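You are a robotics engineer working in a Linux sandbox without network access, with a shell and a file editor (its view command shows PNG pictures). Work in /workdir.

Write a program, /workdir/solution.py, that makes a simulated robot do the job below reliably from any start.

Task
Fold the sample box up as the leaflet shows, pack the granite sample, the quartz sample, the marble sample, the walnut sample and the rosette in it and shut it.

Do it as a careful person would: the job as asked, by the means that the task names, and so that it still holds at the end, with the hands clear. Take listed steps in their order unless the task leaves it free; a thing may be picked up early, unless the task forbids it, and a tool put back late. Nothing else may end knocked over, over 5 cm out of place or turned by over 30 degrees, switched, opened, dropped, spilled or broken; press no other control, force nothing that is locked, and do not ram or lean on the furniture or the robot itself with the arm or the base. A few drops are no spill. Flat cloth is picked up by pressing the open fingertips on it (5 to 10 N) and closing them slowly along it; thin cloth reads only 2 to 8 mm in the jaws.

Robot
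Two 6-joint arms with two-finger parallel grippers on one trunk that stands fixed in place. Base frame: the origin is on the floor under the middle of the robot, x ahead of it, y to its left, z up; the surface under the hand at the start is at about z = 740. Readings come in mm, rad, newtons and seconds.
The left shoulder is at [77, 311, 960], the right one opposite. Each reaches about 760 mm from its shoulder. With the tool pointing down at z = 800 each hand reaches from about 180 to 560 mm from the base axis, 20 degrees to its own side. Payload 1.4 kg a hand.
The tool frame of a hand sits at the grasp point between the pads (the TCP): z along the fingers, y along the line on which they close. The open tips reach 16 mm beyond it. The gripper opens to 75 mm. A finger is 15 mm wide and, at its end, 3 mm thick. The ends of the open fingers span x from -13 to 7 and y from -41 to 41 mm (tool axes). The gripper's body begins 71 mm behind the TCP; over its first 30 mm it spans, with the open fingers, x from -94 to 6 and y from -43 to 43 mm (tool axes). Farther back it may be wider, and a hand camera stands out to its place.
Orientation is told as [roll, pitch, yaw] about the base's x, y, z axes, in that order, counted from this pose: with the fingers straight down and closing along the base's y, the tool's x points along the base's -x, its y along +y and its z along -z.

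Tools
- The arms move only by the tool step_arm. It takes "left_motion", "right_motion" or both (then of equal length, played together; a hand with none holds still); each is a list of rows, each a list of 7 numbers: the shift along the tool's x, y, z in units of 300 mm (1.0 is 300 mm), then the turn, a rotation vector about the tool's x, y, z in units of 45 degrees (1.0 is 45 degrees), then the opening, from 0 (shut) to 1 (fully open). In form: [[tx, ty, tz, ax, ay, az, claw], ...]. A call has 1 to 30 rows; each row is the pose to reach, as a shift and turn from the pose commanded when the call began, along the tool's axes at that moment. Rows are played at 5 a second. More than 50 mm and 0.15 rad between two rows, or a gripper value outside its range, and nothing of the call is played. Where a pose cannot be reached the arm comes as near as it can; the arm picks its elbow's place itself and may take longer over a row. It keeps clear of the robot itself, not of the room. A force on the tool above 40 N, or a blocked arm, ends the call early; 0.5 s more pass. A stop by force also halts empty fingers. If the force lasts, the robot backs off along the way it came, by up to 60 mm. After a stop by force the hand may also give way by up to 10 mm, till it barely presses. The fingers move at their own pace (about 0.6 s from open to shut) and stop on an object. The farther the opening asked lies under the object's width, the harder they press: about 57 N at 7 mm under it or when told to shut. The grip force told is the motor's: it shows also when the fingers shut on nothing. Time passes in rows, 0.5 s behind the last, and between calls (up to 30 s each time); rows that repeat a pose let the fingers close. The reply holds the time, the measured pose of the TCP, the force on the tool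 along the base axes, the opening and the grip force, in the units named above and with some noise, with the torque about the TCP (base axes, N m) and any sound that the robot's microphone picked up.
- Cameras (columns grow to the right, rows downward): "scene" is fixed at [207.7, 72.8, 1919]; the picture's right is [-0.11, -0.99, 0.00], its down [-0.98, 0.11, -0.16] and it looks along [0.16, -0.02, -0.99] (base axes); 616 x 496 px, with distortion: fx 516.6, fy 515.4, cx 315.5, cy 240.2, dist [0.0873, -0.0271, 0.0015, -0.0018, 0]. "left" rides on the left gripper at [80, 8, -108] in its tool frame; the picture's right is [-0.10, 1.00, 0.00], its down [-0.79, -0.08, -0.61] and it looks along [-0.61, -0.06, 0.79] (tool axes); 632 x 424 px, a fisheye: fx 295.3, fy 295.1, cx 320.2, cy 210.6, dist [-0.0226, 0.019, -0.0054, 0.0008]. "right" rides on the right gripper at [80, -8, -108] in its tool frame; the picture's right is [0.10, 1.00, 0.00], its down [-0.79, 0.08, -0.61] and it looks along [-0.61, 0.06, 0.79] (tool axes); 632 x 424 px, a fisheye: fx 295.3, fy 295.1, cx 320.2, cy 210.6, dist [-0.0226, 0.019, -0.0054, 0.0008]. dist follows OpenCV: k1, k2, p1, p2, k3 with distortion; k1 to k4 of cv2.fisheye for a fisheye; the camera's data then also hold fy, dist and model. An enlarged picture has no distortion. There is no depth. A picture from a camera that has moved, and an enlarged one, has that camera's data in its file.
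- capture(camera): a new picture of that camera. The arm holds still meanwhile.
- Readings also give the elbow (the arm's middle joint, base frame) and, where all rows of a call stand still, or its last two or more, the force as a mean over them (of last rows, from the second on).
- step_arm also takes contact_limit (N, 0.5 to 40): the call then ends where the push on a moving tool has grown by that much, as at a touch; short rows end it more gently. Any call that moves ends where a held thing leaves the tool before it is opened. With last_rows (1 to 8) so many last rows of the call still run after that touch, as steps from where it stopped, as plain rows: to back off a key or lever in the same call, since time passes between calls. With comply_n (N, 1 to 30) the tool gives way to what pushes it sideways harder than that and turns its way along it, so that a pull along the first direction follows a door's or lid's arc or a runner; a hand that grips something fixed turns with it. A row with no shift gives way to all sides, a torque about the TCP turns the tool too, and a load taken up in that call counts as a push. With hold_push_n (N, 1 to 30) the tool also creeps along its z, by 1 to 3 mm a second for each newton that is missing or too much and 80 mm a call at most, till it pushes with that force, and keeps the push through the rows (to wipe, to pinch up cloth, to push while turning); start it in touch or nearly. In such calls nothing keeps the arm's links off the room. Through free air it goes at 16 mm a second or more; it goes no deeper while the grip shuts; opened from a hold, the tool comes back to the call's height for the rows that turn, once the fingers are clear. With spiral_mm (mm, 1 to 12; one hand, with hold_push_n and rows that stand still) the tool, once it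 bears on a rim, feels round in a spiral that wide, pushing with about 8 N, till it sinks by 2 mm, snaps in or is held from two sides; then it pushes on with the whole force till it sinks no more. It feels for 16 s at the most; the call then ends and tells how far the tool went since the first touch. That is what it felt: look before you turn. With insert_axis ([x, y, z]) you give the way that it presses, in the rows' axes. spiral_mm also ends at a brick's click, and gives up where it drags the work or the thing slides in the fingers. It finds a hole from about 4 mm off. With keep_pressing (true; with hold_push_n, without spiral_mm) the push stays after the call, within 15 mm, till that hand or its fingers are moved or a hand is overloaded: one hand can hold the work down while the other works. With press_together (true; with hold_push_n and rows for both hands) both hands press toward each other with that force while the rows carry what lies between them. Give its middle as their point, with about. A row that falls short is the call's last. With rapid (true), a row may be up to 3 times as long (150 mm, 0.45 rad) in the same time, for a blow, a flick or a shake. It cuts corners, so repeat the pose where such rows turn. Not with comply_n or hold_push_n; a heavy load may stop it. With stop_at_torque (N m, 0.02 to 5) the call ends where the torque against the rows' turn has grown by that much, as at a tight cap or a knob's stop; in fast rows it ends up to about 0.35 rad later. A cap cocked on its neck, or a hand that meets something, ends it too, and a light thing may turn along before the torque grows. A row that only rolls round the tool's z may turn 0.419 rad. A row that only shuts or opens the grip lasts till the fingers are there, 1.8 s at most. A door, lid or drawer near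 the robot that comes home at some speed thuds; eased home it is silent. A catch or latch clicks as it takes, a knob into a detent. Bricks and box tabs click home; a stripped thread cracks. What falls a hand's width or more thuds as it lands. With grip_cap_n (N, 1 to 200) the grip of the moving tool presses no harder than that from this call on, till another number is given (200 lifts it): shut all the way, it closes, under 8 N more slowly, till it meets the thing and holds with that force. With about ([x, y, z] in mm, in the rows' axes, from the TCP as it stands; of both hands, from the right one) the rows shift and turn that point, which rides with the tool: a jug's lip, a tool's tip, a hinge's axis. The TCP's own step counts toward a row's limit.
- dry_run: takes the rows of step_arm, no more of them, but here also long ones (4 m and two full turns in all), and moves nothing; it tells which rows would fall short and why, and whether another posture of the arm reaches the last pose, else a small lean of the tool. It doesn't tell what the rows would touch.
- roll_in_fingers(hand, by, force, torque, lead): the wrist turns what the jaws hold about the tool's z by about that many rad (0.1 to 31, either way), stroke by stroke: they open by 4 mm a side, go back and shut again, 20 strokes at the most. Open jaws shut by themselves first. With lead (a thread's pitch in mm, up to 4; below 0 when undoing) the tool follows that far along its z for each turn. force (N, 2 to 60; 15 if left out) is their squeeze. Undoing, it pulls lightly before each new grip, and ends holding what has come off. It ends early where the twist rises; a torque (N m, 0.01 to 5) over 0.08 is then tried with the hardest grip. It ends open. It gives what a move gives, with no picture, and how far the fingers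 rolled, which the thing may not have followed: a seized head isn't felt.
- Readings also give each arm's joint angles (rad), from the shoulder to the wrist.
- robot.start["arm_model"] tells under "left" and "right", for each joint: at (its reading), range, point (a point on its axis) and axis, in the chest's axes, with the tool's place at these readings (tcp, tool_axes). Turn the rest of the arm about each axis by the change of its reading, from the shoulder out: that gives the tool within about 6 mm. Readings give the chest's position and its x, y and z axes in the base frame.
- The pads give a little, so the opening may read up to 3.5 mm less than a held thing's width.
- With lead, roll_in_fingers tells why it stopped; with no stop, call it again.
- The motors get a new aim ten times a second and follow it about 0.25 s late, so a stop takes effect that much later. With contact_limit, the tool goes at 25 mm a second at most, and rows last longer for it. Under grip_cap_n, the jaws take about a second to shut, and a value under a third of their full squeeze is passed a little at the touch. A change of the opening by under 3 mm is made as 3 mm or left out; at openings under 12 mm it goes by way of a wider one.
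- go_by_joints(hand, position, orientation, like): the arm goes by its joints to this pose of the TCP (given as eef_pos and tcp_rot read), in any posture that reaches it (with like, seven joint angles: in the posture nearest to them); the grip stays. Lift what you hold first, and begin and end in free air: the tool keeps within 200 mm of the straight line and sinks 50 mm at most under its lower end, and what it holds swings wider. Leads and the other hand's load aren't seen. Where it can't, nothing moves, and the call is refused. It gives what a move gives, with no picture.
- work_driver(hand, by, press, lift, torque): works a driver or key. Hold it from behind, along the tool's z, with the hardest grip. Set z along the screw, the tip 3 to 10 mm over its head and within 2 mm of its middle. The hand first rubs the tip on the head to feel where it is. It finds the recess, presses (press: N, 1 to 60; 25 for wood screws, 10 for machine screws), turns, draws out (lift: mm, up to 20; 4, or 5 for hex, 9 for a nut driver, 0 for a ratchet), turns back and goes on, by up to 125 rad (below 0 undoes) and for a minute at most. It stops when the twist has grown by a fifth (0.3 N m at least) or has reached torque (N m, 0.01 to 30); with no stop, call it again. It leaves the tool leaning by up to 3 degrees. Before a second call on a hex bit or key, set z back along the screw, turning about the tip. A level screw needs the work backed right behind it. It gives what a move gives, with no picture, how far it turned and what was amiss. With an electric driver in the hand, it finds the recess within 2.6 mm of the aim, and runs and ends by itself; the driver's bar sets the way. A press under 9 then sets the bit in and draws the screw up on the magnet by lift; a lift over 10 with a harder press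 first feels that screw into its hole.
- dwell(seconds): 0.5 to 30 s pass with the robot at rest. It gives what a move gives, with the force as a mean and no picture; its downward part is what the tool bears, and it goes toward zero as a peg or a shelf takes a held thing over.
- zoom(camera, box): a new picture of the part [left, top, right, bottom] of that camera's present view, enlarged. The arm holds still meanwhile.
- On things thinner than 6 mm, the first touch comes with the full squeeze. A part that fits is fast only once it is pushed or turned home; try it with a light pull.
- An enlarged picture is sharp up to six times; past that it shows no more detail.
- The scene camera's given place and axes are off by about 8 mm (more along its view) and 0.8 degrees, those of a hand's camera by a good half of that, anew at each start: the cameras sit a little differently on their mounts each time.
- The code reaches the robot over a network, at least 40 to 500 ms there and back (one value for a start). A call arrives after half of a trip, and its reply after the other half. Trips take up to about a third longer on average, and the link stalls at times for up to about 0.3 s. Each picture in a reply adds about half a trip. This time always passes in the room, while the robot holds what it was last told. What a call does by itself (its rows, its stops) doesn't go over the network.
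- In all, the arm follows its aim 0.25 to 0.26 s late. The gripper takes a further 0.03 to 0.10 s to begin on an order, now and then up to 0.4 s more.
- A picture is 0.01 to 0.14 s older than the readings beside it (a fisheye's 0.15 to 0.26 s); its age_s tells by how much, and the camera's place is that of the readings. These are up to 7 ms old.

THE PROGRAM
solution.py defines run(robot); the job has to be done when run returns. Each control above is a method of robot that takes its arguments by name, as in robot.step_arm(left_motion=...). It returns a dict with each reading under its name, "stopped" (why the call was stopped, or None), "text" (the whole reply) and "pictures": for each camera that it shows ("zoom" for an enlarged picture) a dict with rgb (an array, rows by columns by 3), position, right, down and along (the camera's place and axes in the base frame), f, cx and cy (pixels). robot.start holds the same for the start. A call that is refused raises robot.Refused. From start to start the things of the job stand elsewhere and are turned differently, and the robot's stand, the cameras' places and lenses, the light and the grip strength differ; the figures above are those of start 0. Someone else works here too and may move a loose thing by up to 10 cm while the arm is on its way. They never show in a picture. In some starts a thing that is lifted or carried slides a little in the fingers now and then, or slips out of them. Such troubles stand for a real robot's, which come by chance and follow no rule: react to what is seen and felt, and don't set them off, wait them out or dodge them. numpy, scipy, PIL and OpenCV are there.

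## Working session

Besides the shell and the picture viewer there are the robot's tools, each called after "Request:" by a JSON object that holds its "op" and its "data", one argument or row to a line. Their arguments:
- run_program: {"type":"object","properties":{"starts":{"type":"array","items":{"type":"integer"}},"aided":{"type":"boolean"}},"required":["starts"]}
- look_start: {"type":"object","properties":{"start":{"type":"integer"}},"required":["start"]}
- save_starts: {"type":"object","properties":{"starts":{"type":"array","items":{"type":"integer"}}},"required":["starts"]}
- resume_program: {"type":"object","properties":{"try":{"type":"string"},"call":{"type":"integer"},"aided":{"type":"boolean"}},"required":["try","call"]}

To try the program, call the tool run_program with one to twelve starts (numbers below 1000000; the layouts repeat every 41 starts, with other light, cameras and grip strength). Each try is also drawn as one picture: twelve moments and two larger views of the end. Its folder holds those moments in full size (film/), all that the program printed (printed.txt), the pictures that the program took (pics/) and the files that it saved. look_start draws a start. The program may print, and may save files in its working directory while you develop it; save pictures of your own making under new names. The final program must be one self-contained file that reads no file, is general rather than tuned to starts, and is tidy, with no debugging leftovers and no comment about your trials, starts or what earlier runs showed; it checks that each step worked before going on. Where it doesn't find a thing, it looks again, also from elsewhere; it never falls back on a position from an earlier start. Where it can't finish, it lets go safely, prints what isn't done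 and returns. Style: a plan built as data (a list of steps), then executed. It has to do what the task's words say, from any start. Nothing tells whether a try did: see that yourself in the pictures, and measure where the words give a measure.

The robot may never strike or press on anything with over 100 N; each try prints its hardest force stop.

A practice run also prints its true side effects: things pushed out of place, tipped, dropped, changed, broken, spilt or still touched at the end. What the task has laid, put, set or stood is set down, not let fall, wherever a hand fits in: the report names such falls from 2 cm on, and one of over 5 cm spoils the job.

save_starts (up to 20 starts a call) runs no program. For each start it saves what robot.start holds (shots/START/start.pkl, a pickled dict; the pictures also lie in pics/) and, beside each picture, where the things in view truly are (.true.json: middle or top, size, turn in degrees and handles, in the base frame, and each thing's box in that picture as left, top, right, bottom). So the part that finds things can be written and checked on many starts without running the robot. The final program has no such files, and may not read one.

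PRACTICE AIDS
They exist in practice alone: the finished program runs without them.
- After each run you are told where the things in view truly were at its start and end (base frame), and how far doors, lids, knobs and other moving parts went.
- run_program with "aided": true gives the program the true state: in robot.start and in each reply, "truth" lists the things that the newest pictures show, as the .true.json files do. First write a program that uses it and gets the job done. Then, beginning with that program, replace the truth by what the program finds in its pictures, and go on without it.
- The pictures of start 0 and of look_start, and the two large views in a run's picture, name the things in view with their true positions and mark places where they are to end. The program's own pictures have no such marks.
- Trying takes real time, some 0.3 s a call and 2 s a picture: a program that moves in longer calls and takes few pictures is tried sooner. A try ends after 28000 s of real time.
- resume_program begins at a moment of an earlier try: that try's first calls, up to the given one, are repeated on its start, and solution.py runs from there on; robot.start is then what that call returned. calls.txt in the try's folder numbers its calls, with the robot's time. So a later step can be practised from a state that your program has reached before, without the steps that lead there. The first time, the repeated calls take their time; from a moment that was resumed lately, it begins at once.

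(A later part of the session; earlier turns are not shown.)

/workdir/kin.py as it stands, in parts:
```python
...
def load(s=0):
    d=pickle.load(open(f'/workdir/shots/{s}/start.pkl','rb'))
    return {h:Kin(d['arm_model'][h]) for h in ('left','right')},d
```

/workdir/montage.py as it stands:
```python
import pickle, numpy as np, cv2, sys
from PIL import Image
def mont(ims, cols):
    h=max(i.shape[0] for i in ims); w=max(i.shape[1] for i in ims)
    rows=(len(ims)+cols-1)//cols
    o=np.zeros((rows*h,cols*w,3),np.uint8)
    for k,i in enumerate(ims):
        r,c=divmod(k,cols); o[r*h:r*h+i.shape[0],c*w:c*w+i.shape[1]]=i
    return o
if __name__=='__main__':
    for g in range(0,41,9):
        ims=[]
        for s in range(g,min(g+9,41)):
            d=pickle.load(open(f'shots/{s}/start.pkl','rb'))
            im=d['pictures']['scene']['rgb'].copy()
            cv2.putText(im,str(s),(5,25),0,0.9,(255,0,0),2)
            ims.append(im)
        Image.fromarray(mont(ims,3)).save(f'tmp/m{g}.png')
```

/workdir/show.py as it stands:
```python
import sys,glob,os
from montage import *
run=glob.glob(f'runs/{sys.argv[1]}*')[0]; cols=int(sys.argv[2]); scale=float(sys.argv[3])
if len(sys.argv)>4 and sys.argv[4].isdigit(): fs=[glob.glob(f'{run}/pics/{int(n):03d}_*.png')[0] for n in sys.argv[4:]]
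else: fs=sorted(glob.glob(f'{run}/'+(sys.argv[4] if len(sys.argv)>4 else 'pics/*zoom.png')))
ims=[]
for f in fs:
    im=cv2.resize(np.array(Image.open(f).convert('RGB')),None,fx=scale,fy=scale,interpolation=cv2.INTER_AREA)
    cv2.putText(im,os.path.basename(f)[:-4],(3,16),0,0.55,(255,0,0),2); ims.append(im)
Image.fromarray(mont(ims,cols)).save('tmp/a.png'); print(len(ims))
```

```bash
cd /workdir; cat src/dev.py; cat exp/e6.py
```

```text
# ---- development helpers
import pickle, os, time
np.set_printoptions(precision=1, suppress=True, linewidth=200)
SHORT = {'right side': 'RS', 'left side': 'LS', 'right front ear': 'RFE', 'left front ear': 'LFE', 'right back ear': 'RBE', 'left back ear': 'LBE',
         'front wall': 'FW', 'wall top': 'WT', 'inner wall': 'IW', 'back wall': 'BW', 'lid': 'LID', 'lid flap': 'FLAP', 'right lid wing': 'RW', 'left lid wing': 'LW'}
def truth_box(reply):
    for t in reply.get('truth', []):
        if t['name'] == 'sample box':
            return Pose([*t['centre'][:2], TABLE_Z], rz(t['yaw']))
def truth_line(reply):
    o = []
    for t in reply.get('truth', []):
        n = t['name'][11:]
        if t['name'] == 'sample box': o.insert(0, 'box %s y%d t%s' % ([int(c) for c in t['centre']], t['yaw'], t['tilt']))
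        elif n in SHORT and abs(t['now']) > 0.6: o.append('%s=%.0f' % (SHORT[n], t['now']))
    return ' '.join(o)
class Counter:
    def __init__(self, robot, n=0):
        self._r, self.n, self.start, self.Refused = robot, n, robot.start, robot.Refused
    def __getattr__(self, name):
        def call(**kw):
            try:
                r = getattr(self._r, name)(**kw)
            finally:
                self.n += 1
            self.last = r
            odd = [l for l in r['text'].split('\n') if name in ('step_arm', 'go_by_joints') and not l.startswith(('time_s', 'left_', 'right_', 'chest ')) and 'joints allow a turn' not in l]
            if odd or r['stopped']: print('  <%d %s: %s | %s>' % (self.n, name, r['stopped'], ' / '.join(odd)[:400]))
            return r
        return call
class _P(pickle.Pickler):
    def persistent_id(self, o):
        if isinstance(o, Counter): return 'robot'
        if (isinstance(o, type) or callable(o)) and globals().get(getattr(o, '__name__', '')) is o and getattr(o, '__module__', '') == __name__: return o.__name__
def save_state(robot, note, *things):
    _P(open('state_%d.pkl' % robot.n, 'wb')).dump(things)
    print('[state %d] %s' % (robot.n, note))
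def load_state(robot, run, call):
    robot = Counter(robot, call)
    class U(pickle.Unpickler):
        def persistent_load(self, i): return robot if i == 'robot' else globals()[i]
    return (robot,) + U(open('/workdir/runs/%s/state_%d.pkl' % (run, call), 'rb')).load()
def snap(body, B, note='', size=330, at=(0, 0, 20), cam='scene'):
    v = View(body.robot.start['pictures']['scene']) if not hasattr(body, 'scene') else body.scene
    u = v.project(B @ vec(*at)); w = size * v.focal[0] / np.linalg.norm(B.p - v.pose.p) / 2
    r = body.robot.zoom(camera='scene', box=[float(np.clip(c, 0, m)) for c, m in zip((u[0] - w, u[1] - w * .8, u[0] + w, u[1] + w * .8), (616, 496, 616, 496))])
    print('#%d %s: %s' % (body.robot.n, note, truth_line(r)))
    return r
def tip(body, B, h, point=(0, 0, 16)):
    a = body.arms[h]
    return '%s tip %s goal %s F %s w %.1f' % (h[0], B.inv() @ (a.pose @ point), B.inv() @ (a.goal @ point), B.R.T @ a.force, a.width)
def tool(at, down=(0, 0, -1), cam=None, close=None, point=(0, 0, 16)):
    z = unit(down)
    if cam is not None:
        x = unit(np.asarray(cam, float) - z * np.dot(cam, z)); y = np.cross(z, x)
    else:
        y = unit(np.asarray(close, float) - z * np.dot(close, z)); x = np.cross(y, z)
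    R = np.c_[x, y, z]
    return Pose(np.asarray(at, float) - R @ point, R)
PARK = {'left': Pose((230, 470, 960), TOOL_DOWN), 'right': Pose((230, -470, 960), TOOL_DOWN)}
def dev_calibrate(body, blank):
    shots = []
    for h in HANDS: body.jump(h, PARK[h])
    for h in HANDS:
        arm = body.arms[h]
        c = blank.p
        az = np.degrees(np.arctan2(c[1] - arm.chain.points[0][1], c[0] - 60))
        for roll, pitch, spin, dist in ((0, -5, 0, 300), (25, -20, 80, 260), (-20, 10, 95, 300), (-25, -10, 30, 230), (25, -10, -30, 230), (20, 10, -95, 300), (-25, -20, -80, 260), (0, -30, 0, 280)):
            R = rz(az) @ rx(roll) @ ry(pitch) @ rz(spin) @ TOOL_DOWN
            best = None
            for k in range(8):
                d = R @ unit([-0.45, 0, 0.89])
                cam = c - d * dist - rz(az) @ vec(20 * k, 0, 0)
                P = Pose(cam - R @ vec(80, 0, -108), R)
                P.p[2] = max(P.p[2], 830)
                q, miss = arm.solve(P)
                if miss < 1 and arm.slack(q) > 0.05: best = P; break
            if best is None: continue
            body.jump(h, best); body.take(body.robot.dwell(seconds=0.5))
            seen, H, n = fit_blank(body.look(h), blank)
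            if n > 60: shots.append((h, arm.q.copy(), seen, H))
        body.jump(h, PARK[h])
    place, miss = calibrate(body.arms, shots, blank)
    print('cal', len(shots), miss, place.p, place.yaw())
    return place
def hzoom(body, h, point=(0, 0, 16), w=60, note=''):
    a = body.arms[h]
    v = View(body.robot.start['pictures'][h]) if h in body.robot.start.get('pictures', {}) else None
    c = a.mount.inv() @ vec(*point); r = np.hypot(c[0], c[1]); u = vec(320.2, 210.6) + 295.3 * np.arctan2(r, c[2]) * c[:2] / r
    r = body.robot.zoom(camera=h, box=[float(np.clip(c, 0, m)) for c, m in zip((u[0] - w, u[1] - w * .67, u[0] + w, u[1] + w * .67), (632, 424, 632, 424))])
    print('#%d %s: %s' % (body.robot.n, note, truth_line(r)))
    return View(r['pictures']['zoom'], a.pose @ a.mount)
def edge_way(B, hinge, out, r, cam, gap, lean):
    out = vec(*out); hinge = vec(*hinge); axis = np.cross(out, UP)
    def P(a, extra=0.0, z=0.0, tilt=None):
        Ra = rot(axis * np.radians(a))
        t = np.radians(-lean if tilt is None else tilt)
        dn = rot(axis * t) @ -UP
        T = tool((0, 0, 0), down=dn, cam=cam)
        pt = (0, np.sign(T.R[:, 1] @ out) * gap / 2, 16)
        P.pt = pt
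        return B @ tool(hinge + Ra @ (out * (r + extra) + z * UP), down=dn, cam=cam, point=pt)
    def F(a, n, up=0.0):
        return B.R @ rot(axis * np.radians(a)) @ (-n * out + up * UP)
    return P, F
def wrench(pose, *loads):
    f = sum(np.asarray(F, float) for F, _ in loads)
    return np.r_[f, sum(np.cross(p - pose.p, F) for F, p in loads)]
def hinge_frame(B, at, out):
    out = vec(*out, 0)
    return B @ Pose((*at, 0), np.c_[out, np.cross(UP, out), UP])
def fork(H, O, phi, g, psi, side):
    """Tool pose: lowest outer corner of the inner finger at O (u, z); closing axis raised by phi; camera on `side` of the hinge axis; psi leans the top toward the camera side."""
    R = ry(-phi) @ rx(-psi * side) @ np.c_[vec(0, side, 0), vec(side, 0, 0), -UP]
    corner = vec(6 * np.sign(psi), -side * (g / 2 + 3), 16)
    return H @ Pose(vec(O[0], 0, O[1]) - R @ corner, R)
def flip_geo(L, O, s, theta):
    t = np.radians(theta)
    E = vec(L * np.cos(t) + 1.5 * np.sin(t), 1.5 + L * np.sin(t) - 1.5 * np.cos(t))
    d = E - O; r = np.linalg.norm(d)
    return E, np.degrees(np.arctan2(d[1], d[0]) - np.arcsin(s / r)), np.sqrt(r * r - s * s) - 3
def flip(body, h, H, L, side, psi, rest, top, c=22.0, cap=14, down=22, f_max=6.0, speed=150, s_max=99):
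    arm = body.arms[h]
    O = vec(-c, 3)
    P = lambda phi, g, dz=0: fork(H, O + (0, dz), phi, g, psi, side)
    pt = lambda p: H @ vec(p[0], 0, p[1])
    E, _, _ = flip_geo(L, O, 0, rest)
    s = min(E[1], s_max)
    E, phi0, g0 = flip_geo(L, O, s, rest)
    T = P(phi0, 75)
    body.move({h: [To(P(phi0, 75, 8 + s), gap=75), To(P(phi0, 75, -1), speed=50), To(rows=1), To(push=wrench(T, (-UP * (down - 8), pt(O)), (-UP * 6 * (s == E[1]), pt((E[0], 0)))))]})
    body.move({h: [To(P(phi0, g0), gap=g0 - 1)]}, grip_cap_n=cap)
    body.move({h: [To(gap=0)]})
    print('set', tip(body, H, h), body.reply[h + '_grip_force'], 'g0 %.1f' % g0)
    O = O + (g0 - arm.width, 0)
    way = []
    for th in np.linspace(rest, top, int((top - rest) / 6) + 1)[1:]:
        E, phi, g = flip_geo(L, O, s, th); T = P(phi, g)
        f = H.R @ vec(-np.sin(np.radians(th)), 0, np.cos(np.radians(th))) * min((th - rest) / 22, 1) * f_max
        way.append(To(T, push=wrench(T, (-UP * down - f, pt(O)), (f, pt(E))), speed=speed))
    body.move({h: way})
    print('top', tip(body, H, h), body.reply[h + '_grip_force'], 'g %.1f' % g, body.reply[h + '_wrist_torque'])
    return P, phi, g
def flip1(body, h, H, L, side, psi, top, c=4.0, cap=18, down=26, f_max=6.0, step=14):
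    arm = body.arms[h]
    O = vec(-c, 3)
    P = lambda phi, g, dz=0, du=0: fork(H, O + (du, dz), phi, g, psi, side)
    pt = lambda p: H @ vec(p[0], 0, p[1])
    E, phi0, g0 = flip_geo(L, O, 0, 0)
    T = P(phi0, g0 + 6)
    body.move({h: [To(P(phi0, g0 + 6, 8, -2), gap=g0 + 6), To(P(phi0, g0 + 6, -1, -2), speed=50), To(push=wrench(T, (-UP * (down - 10), pt(O)), (-UP * 7, pt(E))), speed=100)]})
    body.move({h: [To(gap=0)]}, grip_cap_n=cap)
    print('set', tip(body, H, h), body.reply[h + '_grip_force'], 'g0 %.1f' % g0)
    O = O + (g0 - arm.width, 0)
    th0 = 0
    for k, th1 in enumerate(np.linspace(0, top, int(np.ceil(top / step)) + 1)[1:]):
        way = []
        for th in np.linspace(th0, th1, 3)[1:]:
            E, phi, g = flip_geo(L, O, 0, th); T = P(phi, g)
            f = H.R @ vec(-np.sin(np.radians(th)), 0, np.cos(np.radians(th))) * min(th / 22, 1) * f_max
            way.append(To(T, push=wrench(T, (-UP * down - f, pt(O)), (f, pt(E)))))
        body.move({h: way}, grip_cap_n=cap + (k + 1) % 2); th0 = th1
        print(th1, tip(body, H, h), body.reply[h + '_grip_force'], 'g %.1f' % g, body.reply[h + '_wrist_torque'])
    hzoom(body, h, w=150, note='top')
    body.move({h: [To(T, gap=g + 12, push=wrench(T, (-UP * 8, pt(O))), rows=2), To(P(phi, g + 12, 2), push=(0, 0, 0)), To(P(phi, g + 12, 30))]}, grip_cap_n=200)
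def pinch_pose(H, edge, lean, s, g, psi, side):
    """The outer pad touches `edge` (u, z) s mm from its tip; lean > 0 is outward."""
    R = ry(lean) @ rx(-psi * side) @ np.c_[vec(0, side, 0), vec(side, 0, 0), -UP]
    return H @ Pose(vec(edge[0], 0, edge[1]) - R @ vec(0, side * g / 2, 16 - s), R)
def pinch_up(body, h, H, L, side, psi, rest, lean, top=120, s_max=28):
    arm = body.arms[h]
    edge = lambda th: flip_geo(L, vec(0, 0), 0, th)[0]
    E = edge(rest)
    lean = min(lean, 90 - rest)
    s = min((E[1] - 3 * np.sin(np.radians(lean)) - 0.5) / np.cos(np.radians(lean)), s_max)
    need = lambda th: s * np.tan(np.radians(90 - lean - th)) + 3 / np.cos(np.radians(90 - lean - th))
    g0 = min(need(rest) + 12, 75)
    P = lambda th, g, du=0, dz=0, lean=lean: pinch_pose(H, edge(th) + (du, dz), lean, s, g, psi, side)
    body.move({h: [To(P(rest, g0, 8, 25), gap=g0), To(P(rest, g0, 5), speed=80), To(P(rest, need(rest)), gap=need(rest), rows=2)]})
    print('s %.1f' % s, tip(body, H, h)); hzoom(body, h, w=150, note='forked')
    way = [To(P(th, need(th)), gap=need(th) - 2) for th in np.linspace(rest, 90 - lean, 9)[1:]]
    body.move({h: way + [To(gap=0)]})
    print(tip(body, H, h), body.reply[h + '_grip_force']); hzoom(body, h, w=150, note='pinched')
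    body.move({h: [To(P(th, 3, lean=90 - th), push=(0, 0, -4)) for th in np.linspace(90 - lean, top, 8)[1:]] + [To(rows=2)]})
    print(tip(body, H, h), body.reply[h + '_wrist_torque'], np.degrees(log_rot(arm.pose.R @ arm.goal.R.T))); hzoom(body, h, w=150, note='over')
    body.move({h: [To(P(th, 3, lean=90 - th), push=(0, 0, 0)) for th in (105, 95, 85)] + [To(gap=24), To(P(85, 3, 3, 45, lean=5))]})
def now(r, name):
    return [t['now'] for t in r['truth'] if t['name'] == 'sample box ' + name][0]
def overfold(body, h, H, L, side, psi, rest, top=125, hold=0, s=25, back=None):
    arm = body.arms[h]
    edge = lambda th: flip_geo(L, vec(0, 0), 0, th)[0]
    P = lambda th, g=3, out=0: pinch_pose(H, edge(th), 90 - th, s - out, g, psi, side)
    body.move({h: [To(P(rest, 3, 45), gap=24), To(P(rest)), To(gap=0)]})
    body.move({h: [To(P(th), push=(0, 0, -3)) for th in np.linspace(rest, top, 8)[1:]] + [To(rows=2)]})
    if hold: body.take(body.robot.dwell(seconds=hold))
    print(tip(body, H, h), body.reply[h + '_wrist_torque']); hzoom(body, h, w=150, note='over')
    back = back or rest + 10
    body.move({h: [To(P(th), push=(0, 0, 0)) for th in np.linspace(top, back, 6)[1:]] + [To(gap=24), To(P(back, 3, 45))]})
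def crease(body, h, H, L, side, psi, rest, tops, r=30.0, down=22, note=None):
    arm = body.arms[h]
    pt = lambda p: H @ vec(p[0], 0, p[1])
    tipat = lambda th: vec(r * np.cos(np.radians(th)) + 1.5 * np.sin(np.radians(th)), 1.5 + r * np.sin(np.radians(th)) - 1.5 * np.cos(np.radians(th)))
    O = vec(-L + 6, 3)
    def geo(th):
        d = tipat(th) - O
        return np.degrees(np.arctan2(d[1], d[0])), np.linalg.norm(d) - 3
    P = lambda phi, g, dz=0: fork(H, O + (0, dz), phi, g, psi, side)
    phi0 = 18
    body.move({h: [To(P(phi0, 75, 50), gap=75), To(P(phi0, 75, 8)), To(P(phi0, 75, -1), speed=50), To(push=wrench(P(phi0, 75), (-UP * down, pt(O))))]})
    print('set', tip(body, H, h)); hzoom(body, h, w=150, note='set')
    th0 = 90
    for top in tops:
        way = []
        for th in np.arange(th0, top + 1, 5):
            phi, g = geo(th); T = P(phi, g)
            f = H.R @ vec(-np.sin(np.radians(th)), 0, np.cos(np.radians(th))) * 10
            way.append(To(T, gap=g, push=wrench(T, (-UP * (down - 8) - f * (1, 1, 0), pt(O)), (f, pt(tipat(th))))))
        body.move({h: way}); th0 = top
        print(top, tip(body, H, h), body.reply[h + '_grip_force'], body.reply[h + '_wrist_torque']); hzoom(body, h, w=150)
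    body.move({h: [To(P(*geo(th)), gap=geo(th)[1], push=wrench(T, (-UP * 12, pt(O)))) for th in np.arange(top, 89, -10)] + [To(P(phi0, 75), gap=75, push=(0, 0, 0)), To(P(phi0, 75, 50))]})
def run(robot):
    robot, body, B = load_state(robot, '026_start39', 79)
    h, side, psi, L = 'right', -1, 0, 51.3
    H = hinge_frame(B, (96.5, 20), (1, 0))
    crease(body, h, H, L, side, psi, 74, (120, 140, 160))
    r = snap(body, B, 'done', 250, (100, 0, 20))
    save_state(robot, 'done', body, B)
```

View /workdir/start0/pics/000_scene.png

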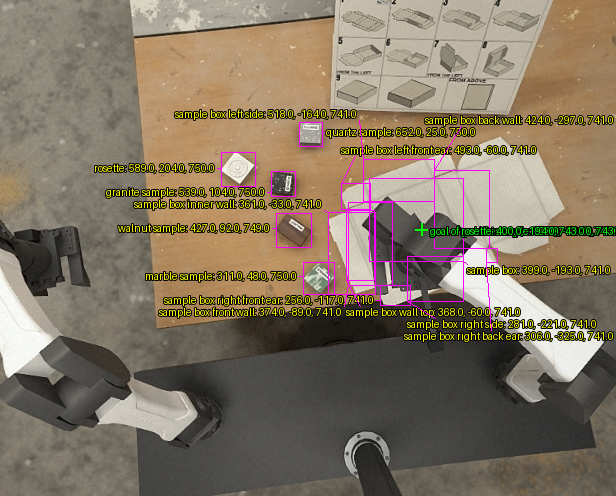

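```bash
cd /workdir; ls tmp pics runs/004_start0/pics runs/005_start4/pics | head -120; python3 -c "
import json
d=json.load(open('shots/39/pics/000_scene.true.json')) if 0 else None
import glob
f=glob.glob('shots/39/pics/*scene*.true.json')[0]
d=json.load(open(f))
for t in (d if isinstance(d,list) else d['things']): print(t)
"
```

```text
pics:

runs/004_start0/pics:
000_left.json
000_left.png
000_right.json
000_right.png
000_scene.json
000_scene.png
001_zoom.json
001_zoom.png
003_scene.json
003_scene.png
004_zoom.json
004_zoom.png
005_zoom.json
005_zoom.png
006_zoom.json
006_zoom.png
007_zoom.json
007_zoom.png

runs/005_start4/pics:
000_left.json
000_left.png
000_right.json
000_right.png
000_scene.json
000_scene.png
002_scene.json
002_scene.png
003_zoom.json
003_zoom.png
004_zoom.json
004_zoom.png
005_zoom.json
005_zoom.png
006_zoom.json
006_zoom.png
007_zoom.json
007_zoom.png
008_zoom.json
008_zoom.png
009_zoom.json
009_zoom.png
010_zoom.json
010_zoom.png
011_zoom.json
011_zoom.png
012_zoom.json
012_zoom.png
013_zoom.json
013_zoom.png
014_zoom.json
014_zoom.png
015_zoom.json
015_zoom.png
016_zoom.json
016_zoom.png
017_zoom.json
017_zoom.png
018_zoom.json
018_zoom.png

tmp:
a.png
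m0.png
m18.png
m27.png
m36.png
m9.png
{'name': 'sample box', 'centre': [420.0, -113.0, 741.0], 'size': [193.0, 163.0, 3.0], 'yaw': -165.0, 'tilt': 0, 'foot_top_z': [740.0, 743.0], 'box': [301, 242, 427, 336]}
{'name': 'granite sample', 'centre': [377.0, 186.0, 750.0], 'size': [50.0, 50.0, 20.0], 'yaw': 70.0, 'tilt': 0, 'foot_top_z': [740.0, 760.0], 'box': [295, 180, 320, 201]}
{'name': 'sample box inside', 'top': [420.0, -114.0, 743.0], 'size': [166.0, 126.0], 'yaw': -165.0}
{'name': 'quartz sample', 'centre': [477.0, 130.0, 750.0], 'size': [50.0, 50.0, 20.0], 'yaw': -102.0, 'tilt': 0, 'foot_top_z': [740.0, 760.0], 'box': [344, 188, 367, 209]}
{'name': 'marble sample', 'centre': [259.0, 308.0, 750.0], 'size': [50.0, 50.0, 20.0], 'yaw': 135.0, 'tilt': 0, 'foot_top_z': [740.0, 760.0], 'box': [235, 154, 263, 178]}
{'name': 'walnut sample', 'centre': [607.0, 226.0, 749.0], 'size': [70.0, 45.0, 19.0], 'yaw': -94.0, 'tilt': 0, 'foot_top_z': [740.0, 759.0], 'box': [382, 151, 408, 176]}
{'name': 'rosette', 'centre': [506.0, 245.0, 750.0], 'size': [56.0, 56.0, 20.0], 'yaw': -142.0, 'tilt': 0, 'foot_top_z': [740.0, 759.0], 'box': [337, 153, 369, 179]}
{'name': 'sample box right front ear', 'centre': [275.0, -39.0, 741.0], 'handles': [[273.0, -16.0, 741.0]], 'moves': 'turns', 'axis': [0.97, 0.25, 0.0], 'pivot': [281.0, -68.0, 741.0], 'now': -0.0, 'shut_open': [90.0, 0.0], 'box': [272, 258, 300, 286]}
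{'name': 'sample box inner wall', 'centre': [378.0, 47.0, 741.0], 'handles': [[374.0, 63.0, 741.0]], 'moves': 'turns', 'axis': [0.97, 0.25, 0.0], 'pivot': [385.0, 22.0, 741.0], 'now': -0.0, 'shut_open': [90.0, 0.0], 'box': [281, 213, 365, 256]}
{'name': 'sample box right side', 'centre': [301.0, -143.0, 741.0], 'moves': 'turns', 'axis': [-0.25, 0.97, 0.0], 'pivot': [326.0, -137.0, 741.0], 'now': 0.0, 'shut_open': [90.0, 0.0], 'box': [279, 277, 341, 347]}
{'name': 'sample box front wall', 'centre': [393.0, -9.0, 741.0], 'moves': 'turns', 'axis': [0.97, 0.25, 0.0], 'pivot': [399.0, -34.0, 741.0], 'now': -0.0, 'shut_open': [90.0, 0.0], 'box': [290, 226, 380, 276]}
{'name': 'sample box wall top', 'centre': [386.0, 19.0, 741.0], 'moves': 'turns', 'axis': [0.97, 0.25, 0.0], 'pivot': [386.0, 16.0, 741.0], 'now': -0.0, 'shut_open': [90.0, 0.0], 'box': [290, 226, 367, 259]}
{'name': 'sample box left front ear', 'centre': [511.0, 22.0, 741.0], 'handles': [[495.0, 42.0, 741.0]], 'moves': 'turns', 'axis': [0.97, 0.25, 0.0], 'pivot': [519.0, -6.0, 741.0], 'now': -0.0, 'shut_open': [90.0, 0.0], 'box': [368, 219, 401, 243]}
{'name': 'sample box right back ear', 'centre': [328.0, -246.0, 741.0], 'handles': [[338.0, -267.0, 741.0]], 'moves': 'turns', 'axis': [-0.97, -0.25, 0.0], 'pivot': [320.0, -219.0, 741.0], 'now': 0.0, 'shut_open': [90.0, 0.0], 'box': [318, 335, 356, 370]}
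{'name': 'sample box back wall', 'centre': [447.0, -216.0, 741.0], 'moves': 'turns', 'axis': [-0.97, -0.25, 0.0], 'pivot': [440.0, -192.0, 741.0], 'now': -0.0, 'shut_open': [90.0, 0.0], 'box': [341, 295, 444, 359]}
{'name': 'sample box left side', 'centre': [538.0, -82.0, 741.0], 'moves': 'turns', 'axis': [0.25, -0.97, 0.0], 'pivot': [513.0, -88.0, 741.0], 'now': 0.0, 'shut_open': [90.0, 0.0], 'box': [382, 235, 448, 295]}
```

```bash
cd /workdir; python3 show.py 004 2 1.0 4 5 6 7
```

```text
4
```

View /workdir/tmp/a.png

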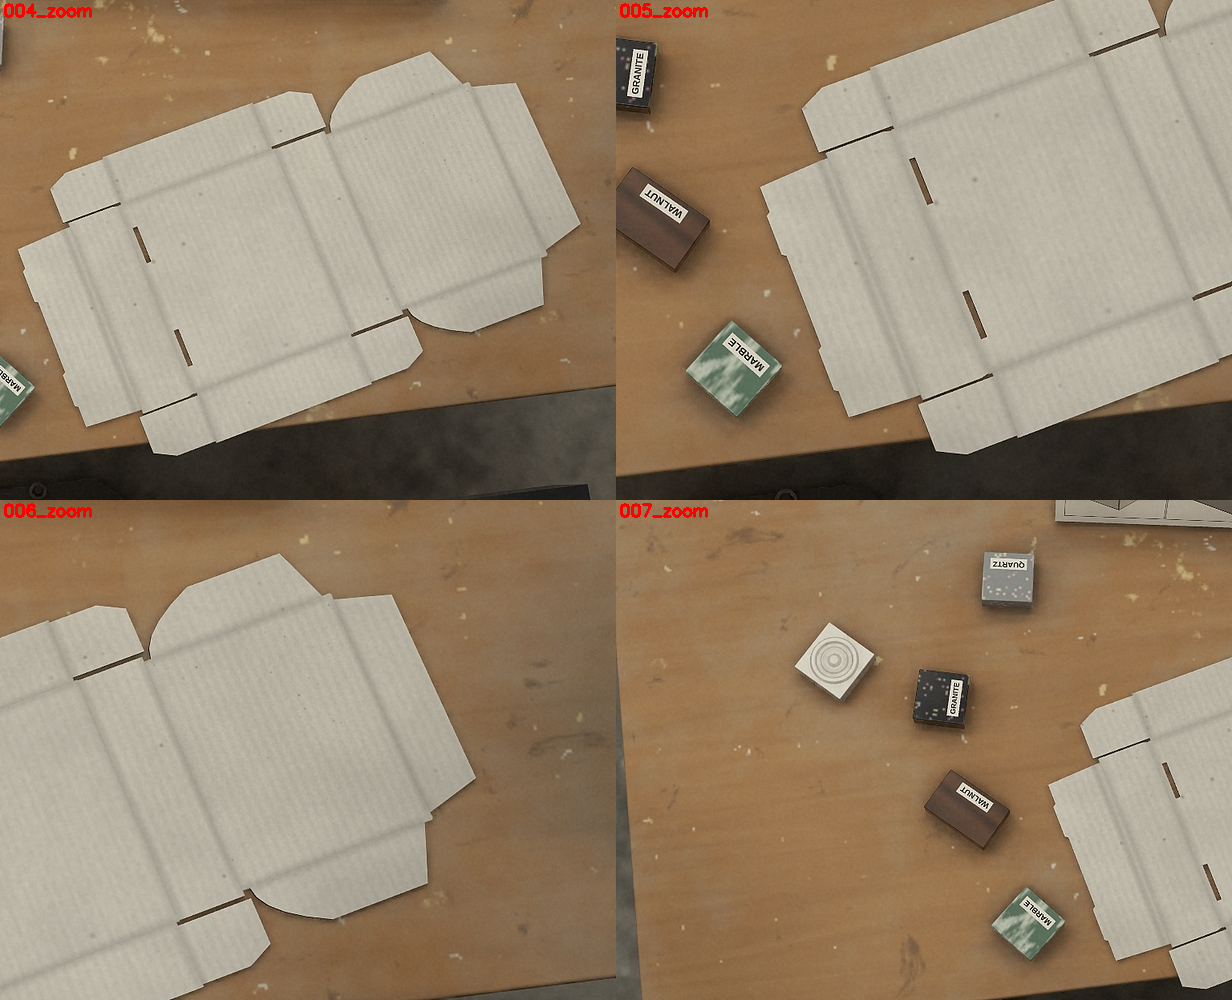

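```bash
cd /workdir; python3 show.py 005 3 0.8 3 4 5 6 7 8 9 10 11
```

```text
9
```

View /workdir/tmp/a.png

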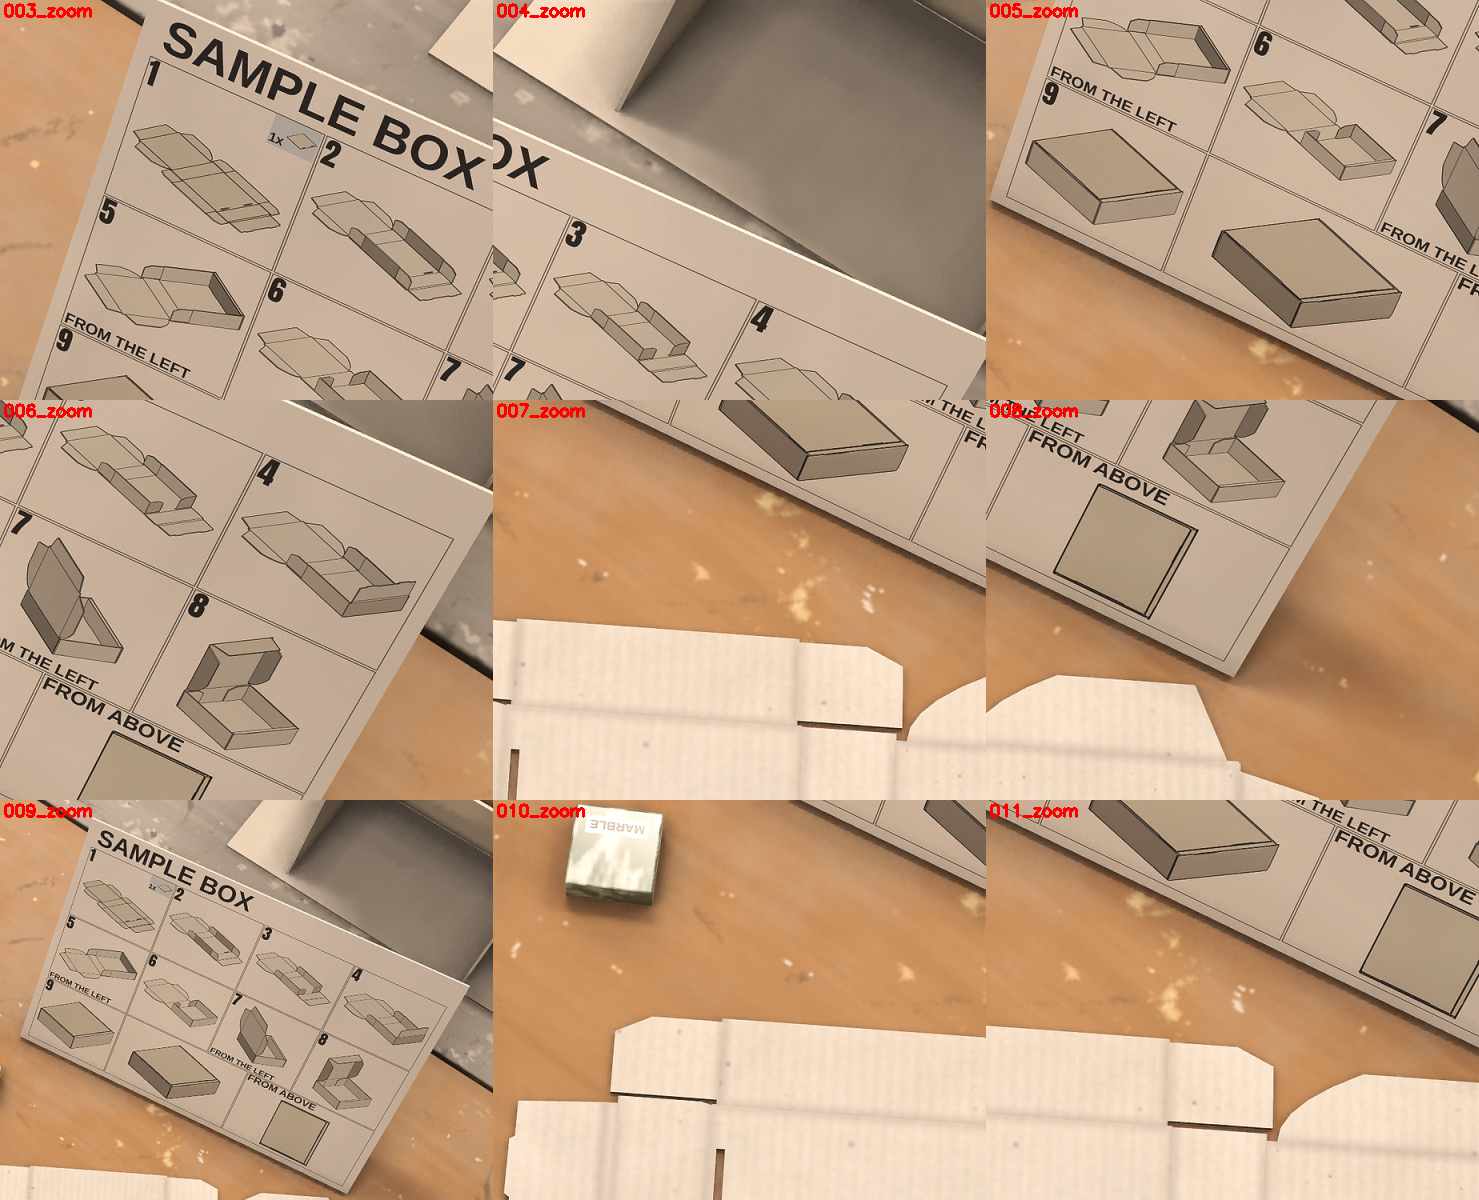

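```bash
cd /workdir
python3 -c "
import pickle,numpy as np
np.set_printoptions(precision=3,suppress=True,linewidth=200)
for s in (39,5):
  d=pickle.load(open(f'shots/{s}/start.pkl','rb'))
  print(d['chest position'],d['chest axes'])
  for h in ('left','right'):
    m=d['arm_model'][h]
    for k in m: print(h,k,np.array(m[k]).tolist())
"; cat vis.py montage.py; cat runs/028_start39/printed.txt | head -30
```

```text
[-0.0, 0.0, 959.9] [[1.0, 0.0, 0.0], [0.0, 1.0, 0.0], [0.0, 0.0, 1.0]]
left at [0.29618, 0.25953, 0.0, 1.64567, 1.23639, 1.56748, 0.29636]
left range [[-2.58309, 3.01942], [-1.53589, 2.05949], [0.0, 0.0], [0.03491, 3.05433], [-1.53589, 1.53589], [0.03491, 3.10669], [-2.05949, 2.05949]]
left point [[60.0, 300.0, -40.9], [79.1, 294.1, 0.0], [79.1, 294.1, 0.0], [143.9, 274.4, 255.2], [384.1, 201.1, 231.4], [421.9, 189.6, 157.4], [384.1, 201.0, 122.1]]
left axis [[0.0, 0.0, -1.0], [0.2918, 0.9565, 0.0], [0.0, 0.0, 0.0], [0.2918, 0.9565, 0.0], [0.2918, 0.9565, 0.0], [0.9565, -0.2918, 0.0], [0.001, 0.0032, 1.0]]
left slides [False, False, False, False, False, False, False]
left tcp [340.0, 200.6, -8.9]
left tool_axes [[-1.0, -0.0002, 0.001], [-0.0002, 1.0, -0.0032], [-0.001, -0.0032, -1.0]]
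right at [0.81612, 0.39654, 0.0, 1.33448, 1.41127, 1.56521, 0.81402]
right range [[-2.58309, 3.01942], [-1.53589, 2.05949], [0.0, 0.0], [0.03491, 3.05433], [-1.53589, 1.53589], [0.03491, 3.10669], [-2.05949, 2.05949]]
right point [[60.0, -300.0, -40.9], [73.7, -285.4, 0.0], [73.7, -285.4, 0.0], [143.5, -211.1, 243.5], [315.8, -28.0, 263.7], [342.8, 0.7, 189.6], [315.6, -27.9, 154.4]]
right axis [[0.0, 0.0, 1.0], [-0.7285, 0.6851, 0.0], [0.0, 0.0, 0.0], [-0.7285, 0.6851, 0.0], [-0.7285, 0.6851, 0.0], [-0.6851, -0.7285, 0.0007], [-0.0045, 0.0032, -1.0]]
right slides [False, False, False, False, False, False, False]
right tcp [271.0, -27.6, 23.6]
right tool_axes [[-1.0, -0.0021, 0.0045], [-0.0021, 1.0, 0.0032], [-0.0045, 0.0032, -1.0]]
[0.1, 0.0, 959.9] [[1.0, 0.0004, 0.0], [-0.0004, 1.0, 0.0], [0.0, 0.0, 1.0]]
left at [0.00803, 0.15429, 0.0, 1.68808, 1.30167, 1.57586, 0.00855]
left range [[-2.58309, 3.01942], [-1.53589, 2.05949], [0.0, 0.0], [0.03491, 3.05433], [-1.53589, 1.53589], [0.03491, 3.10669], [-2.05949, 2.05949]]
left point [[60.0, 300.0, -40.9], [80.0, 299.8, 0.0], [80.0, 299.8, 0.0], [120.6, 299.5, 260.9], [372.7, 297.5, 252.9], [412.0, 297.2, 178.8], [372.4, 297.7, 143.6]]
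left axis [[0.0, 0.0, -1.0], [0.0079, 1.0, 0.0], [0.0, 0.0, 0.0], [0.0079, 1.0, 0.0], [0.0079, 1.0, 0.0], [1.0, -0.0079, -0.0025], [0.0024, -0.0052, 1.0]]
left slides [False, False, False, False, False, False, False]
left tcp [328.1, 298.3, 12.7]
left tool_axes [[-1.0, -0.0007, 0.0024], [-0.0007, 1.0, 0.0052], [-0.0024, 0.0052, -1.0]]
right at [0.81228, 0.38485, 0.0, 1.48161, 1.27601, 1.56591, 0.80844]
right range [[-2.58309, 3.01942], [-1.53589, 2.05949], [0.0, 0.0], [0.03491, 3.05433], [-1.53589, 1.53589], [0.03491, 3.10669], [-2.05949, 2.05949]]
right point [[60.0, -300.0, -40.9], [73.7, -285.5, 0.0], [73.7, -285.5, 0.0], [141.9, -213.5, 244.7], [315.1, -30.7, 230.7], [342.3, -2.1, 156.7], [315.0, -30.7, 121.4]]
right axis [[0.0, 0.0, 1.0], [-0.7259, 0.6878, 0.0], [0.0, 0.0, 0.0], [-0.7259, 0.6878, 0.0], [-0.7259, 0.6878, 0.0], [-0.6878, -0.7259, 0.0009], [-0.0042, 0.0028, -1.0]]
right slides [False, False, False, False, False, False, False]
right tcp [270.4, -30.5, -9.4]
right tool_axes [[-1.0, -0.0039, 0.0042], [-0.0039, 1.0, 0.0028], [-0.0042, 0.0028, -1.0]]
import json, numpy as np, cv2
from PIL import Image
def loadpic(f):
    p=json.load(open(f[:-4]+'.json')); p={k:(np.array(v) if isinstance(v,list) else v) for k,v in p.items()}
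    p['rgb']=np.array(Image.open(f).convert('RGB')); return p
def project(p,X):
    d=np.asarray(X,float)-p['position']
    x,y,z=d@p['right'],d@p['down'],d@p['along']
    m=p.get('model'); k=p.get('dist')
    if m=='fisheye':
        r=np.hypot(x,y)+1e-9; th=np.arctan2(r,z); t2=th*th
        s=th*(1+t2*(k[0]+t2*(k[1]+t2*(k[2]+t2*k[3]))))/r; a,b=x*s,y*s
    else:
        a,b=x/z,y/z
        if m=='radial':
            r2=a*a+b*b; s=1+r2*(k[0]+r2*(k[1]+r2*k[4]))
            a,b=a*s+2*k[2]*a*b+k[3]*(r2+2*a*a),b*s+k[2]*(r2+2*b*b)+2*k[3]*a*b
    return np.stack([p['cx']+p['f']*a,p['cy']+p.get('fy',p['f'])*b],-1)
def ortho(p,o,ex,ey,xr,yr,s=4,grid=10):
    xs=np.arange(xr[0],xr[1],1/s); ys=np.arange(yr[0],yr[1],1/s)
    X=np.array(o)+xs[None,:,None]*np.array(ex)+ys[:,None,None]*np.array(ey)
    uv=project(p,X).astype(np.float32)
    im=cv2.remap(p['rgb'],uv[...,0],uv[...,1],cv2.INTER_CUBIC)
    if grid:
        ov=im.copy()
        for x in range(int(np.ceil(xr[0]/grid))*grid,int(xr[1]),grid):
            u=int(round((x-xr[0])*s)); cv2.line(ov,(u,0),(u,len(ys)),(255,0,0) if x==0 else (0,255,255),1)
            if x%(2*grid)==0: cv2.putText(im,str(x),(u-10,12),0,0.4,(255,255,0),1);cv2.putText(ov,str(x),(u-10,12),0,0.4,(255,255,0),1)
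        for y in range(int(np.ceil(yr[0]/grid))*grid,int(yr[1]),grid):
            v=int(round((y-yr[0])*s)); cv2.line(ov,(0,v),(len(xs),v),(255,0,0) if y==0 else (0,255,255),1)
            if y%(2*grid)==0: cv2.putText(im,str(y),(0,v+4),0,0.4,(255,255,0),1);cv2.putText(ov,str(y),(0,v+4),0,0.4,(255,255,0),1)
        im=cv2.addWeighted(im,0.7,ov,0.3,0)
    return im
import pickle, numpy as np, cv2, sys
from PIL import Image
def mont(ims, cols):
    h=max(i.shape[0] for i in ims); w=max(i.shape[1] for i in ims)
    rows=(len(ims)+cols-1)//cols
    o=np.zeros((rows*h,cols*w,3),np.uint8)
    for k,i in enumerate(ims):
        r,c=divmod(k,cols); o[r*h:r*h+i.shape[0],c*w:c*w+i.shape[1]]=i
    return o
if __name__=='__main__':
    for g in range(0,41,9):
        ims=[]
        for s in range(g,min(g+9,41)):
            d=pickle.load(open(f'shots/{s}/start.pkl','rb'))
            im=d['pictures']['scene']['rgb'].copy()
            cv2.putText(im,str(s),(5,25),0,0.9,(255,0,0),2)
            ims.append(im)
        Image.fromarray(mont(ims,3)).save(f'tmp/m{g}.png')
set r tip [-6.3  1.4 10.4] goal [-6.8 -0.  14.5] F [-3.5 -1.1 22.5] w 74.4
#81 set: box [431, -110, 741] y-165 t0 RS=74 LS=1
MISS right 8 [ 378.5 -144.5  769.7] [0.3 1.2 1.  1.5 1.6 1.6]
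MISS right 14 [ 379.8 -144.1  769.1] [0.3 1.2 1.  1.5 1.6 1.6]
  <82 step_arm: stopped in row 8 (right hand): the force on the tool passed its limit at 40 N (the readings are from after the stop); the commanded pose is now the measured one | stops so far: 1, the hardest at 40 N / stopped in row 8 (right hand): the force on the tool passed its limit at 40 N (the readings are from after the stop); the commanded pose is now the measured one>
120 r tip [-31.5  -1.3   9. ] goal [-31.5  -1.3   9. ] F [-2.1 -0.2  0.9] w 37.2 0.6 [0.07, -0.14, 0.0]
#83 : box [434, -108, 741] y-166 t0 RS=117 LS=1
MISS right 6 [ 380.9 -143.3  765.5] [0.3 1.2 1.  1.5 1.6 1.6]
MISS right 14 [ 379.8 -144.1  769.1] [0.3 1.2 1.  1.5 1.6 1.6]
MISS right 20 [ 381.  -143.8  768.3] [0.3 1.2 0.9 1.5 1.6 1.6]
MISS right 23 [ 382.2 -143.5  767.5] [0.3 1.2 0.9 1.5 1.6 1.6]
MISS right 24 [ 383.1 -143.2  766.7] [0.3 1.3 0.9 1.5 1.6 1.6]
MISS right 22 [ 383.9 -143.   765.8] [0.3 1.3 0.9 1.5 1.6 1.6]
  <84 step_arm: stopped in row 5 (right hand): the force on the tool passed its limit at 40 N (the readings are from after the stop); the commanded pose is now the measured one | stops so far: 2, the hardest at 40 N / stopped in row 5 (right hand): the force on the tool passed its limit at 40 N (the readings are from after the stop); the commanded pose is now the measured one>
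140 r tip [-41.1  -2.1   7.8] goal [-41.1  -2.1   7.8] F [-1.7  0.2  1.1] w 35.0 0.4 [0.13, -0.18, -0.02]
#85 : box [451, -106, 741] y-169 t0 RS=113 LS=1
MISS right 9 [ 387.3 -141.1  763.4] [0.3 1.2 1.  1.5 1.6 1.6]
MISS right 22 [ 383.9 -143.   765.8] [0.3 1.3 0.9 1.5 1.6 1.6]
MISS right 15 [ 384.5 -142.9  765. ] [0.3 1.2 0.9 1.5 1.6 1.6]
MISS right 5 [ 384.9 -142.8  764.2] [0.3 1.2 1.  1.5 1.6 1.6]
  <86 step_arm: stopped in row 5 (right hand): the force on the tool passed its limit at 47 N (the readings are from after the stop); the commanded pose is now the measured one | stops so far: 3, the hardest at 47 N / stopped in row 5 (right hand): the force on the tool passed its limit at 47 N (the readings are from after the stop); the commanded pose is now the measured one>
160 r tip [-56.   -1.6   3.8] goal [-56.   -1.6   3.8] F [-3.6  0.9 -3.9] w 27.2 1.5 [0.33, -1.34, -0.06]
#87 : box [464, -104, 741] y-170 t0 RS=116 LS=1
MISS right 5 [ 384.9 -142.8  764.2] [0.3 1.2 1.  1.5 1.6 1.6]
MISS right 22 [ 383.9 -143.   765.8] [0.3 1.3 0.9 1.5 1.6 1.6]
MISS right 23 [ 382.2 -143.5  767.5] [0.3 1.2 0.9 1.5 1.6 1.6]
MISS right 14 [ 379.8 -144.1  769.1] [0.3 1.2 1.  1.5 1.6 1.6]
  <88 step_arm: None | stops so far: 3, the hardest at 47 N>
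#89 done: box [472, -101, 742] y-170 t0 RS=74
[state 89] done
```

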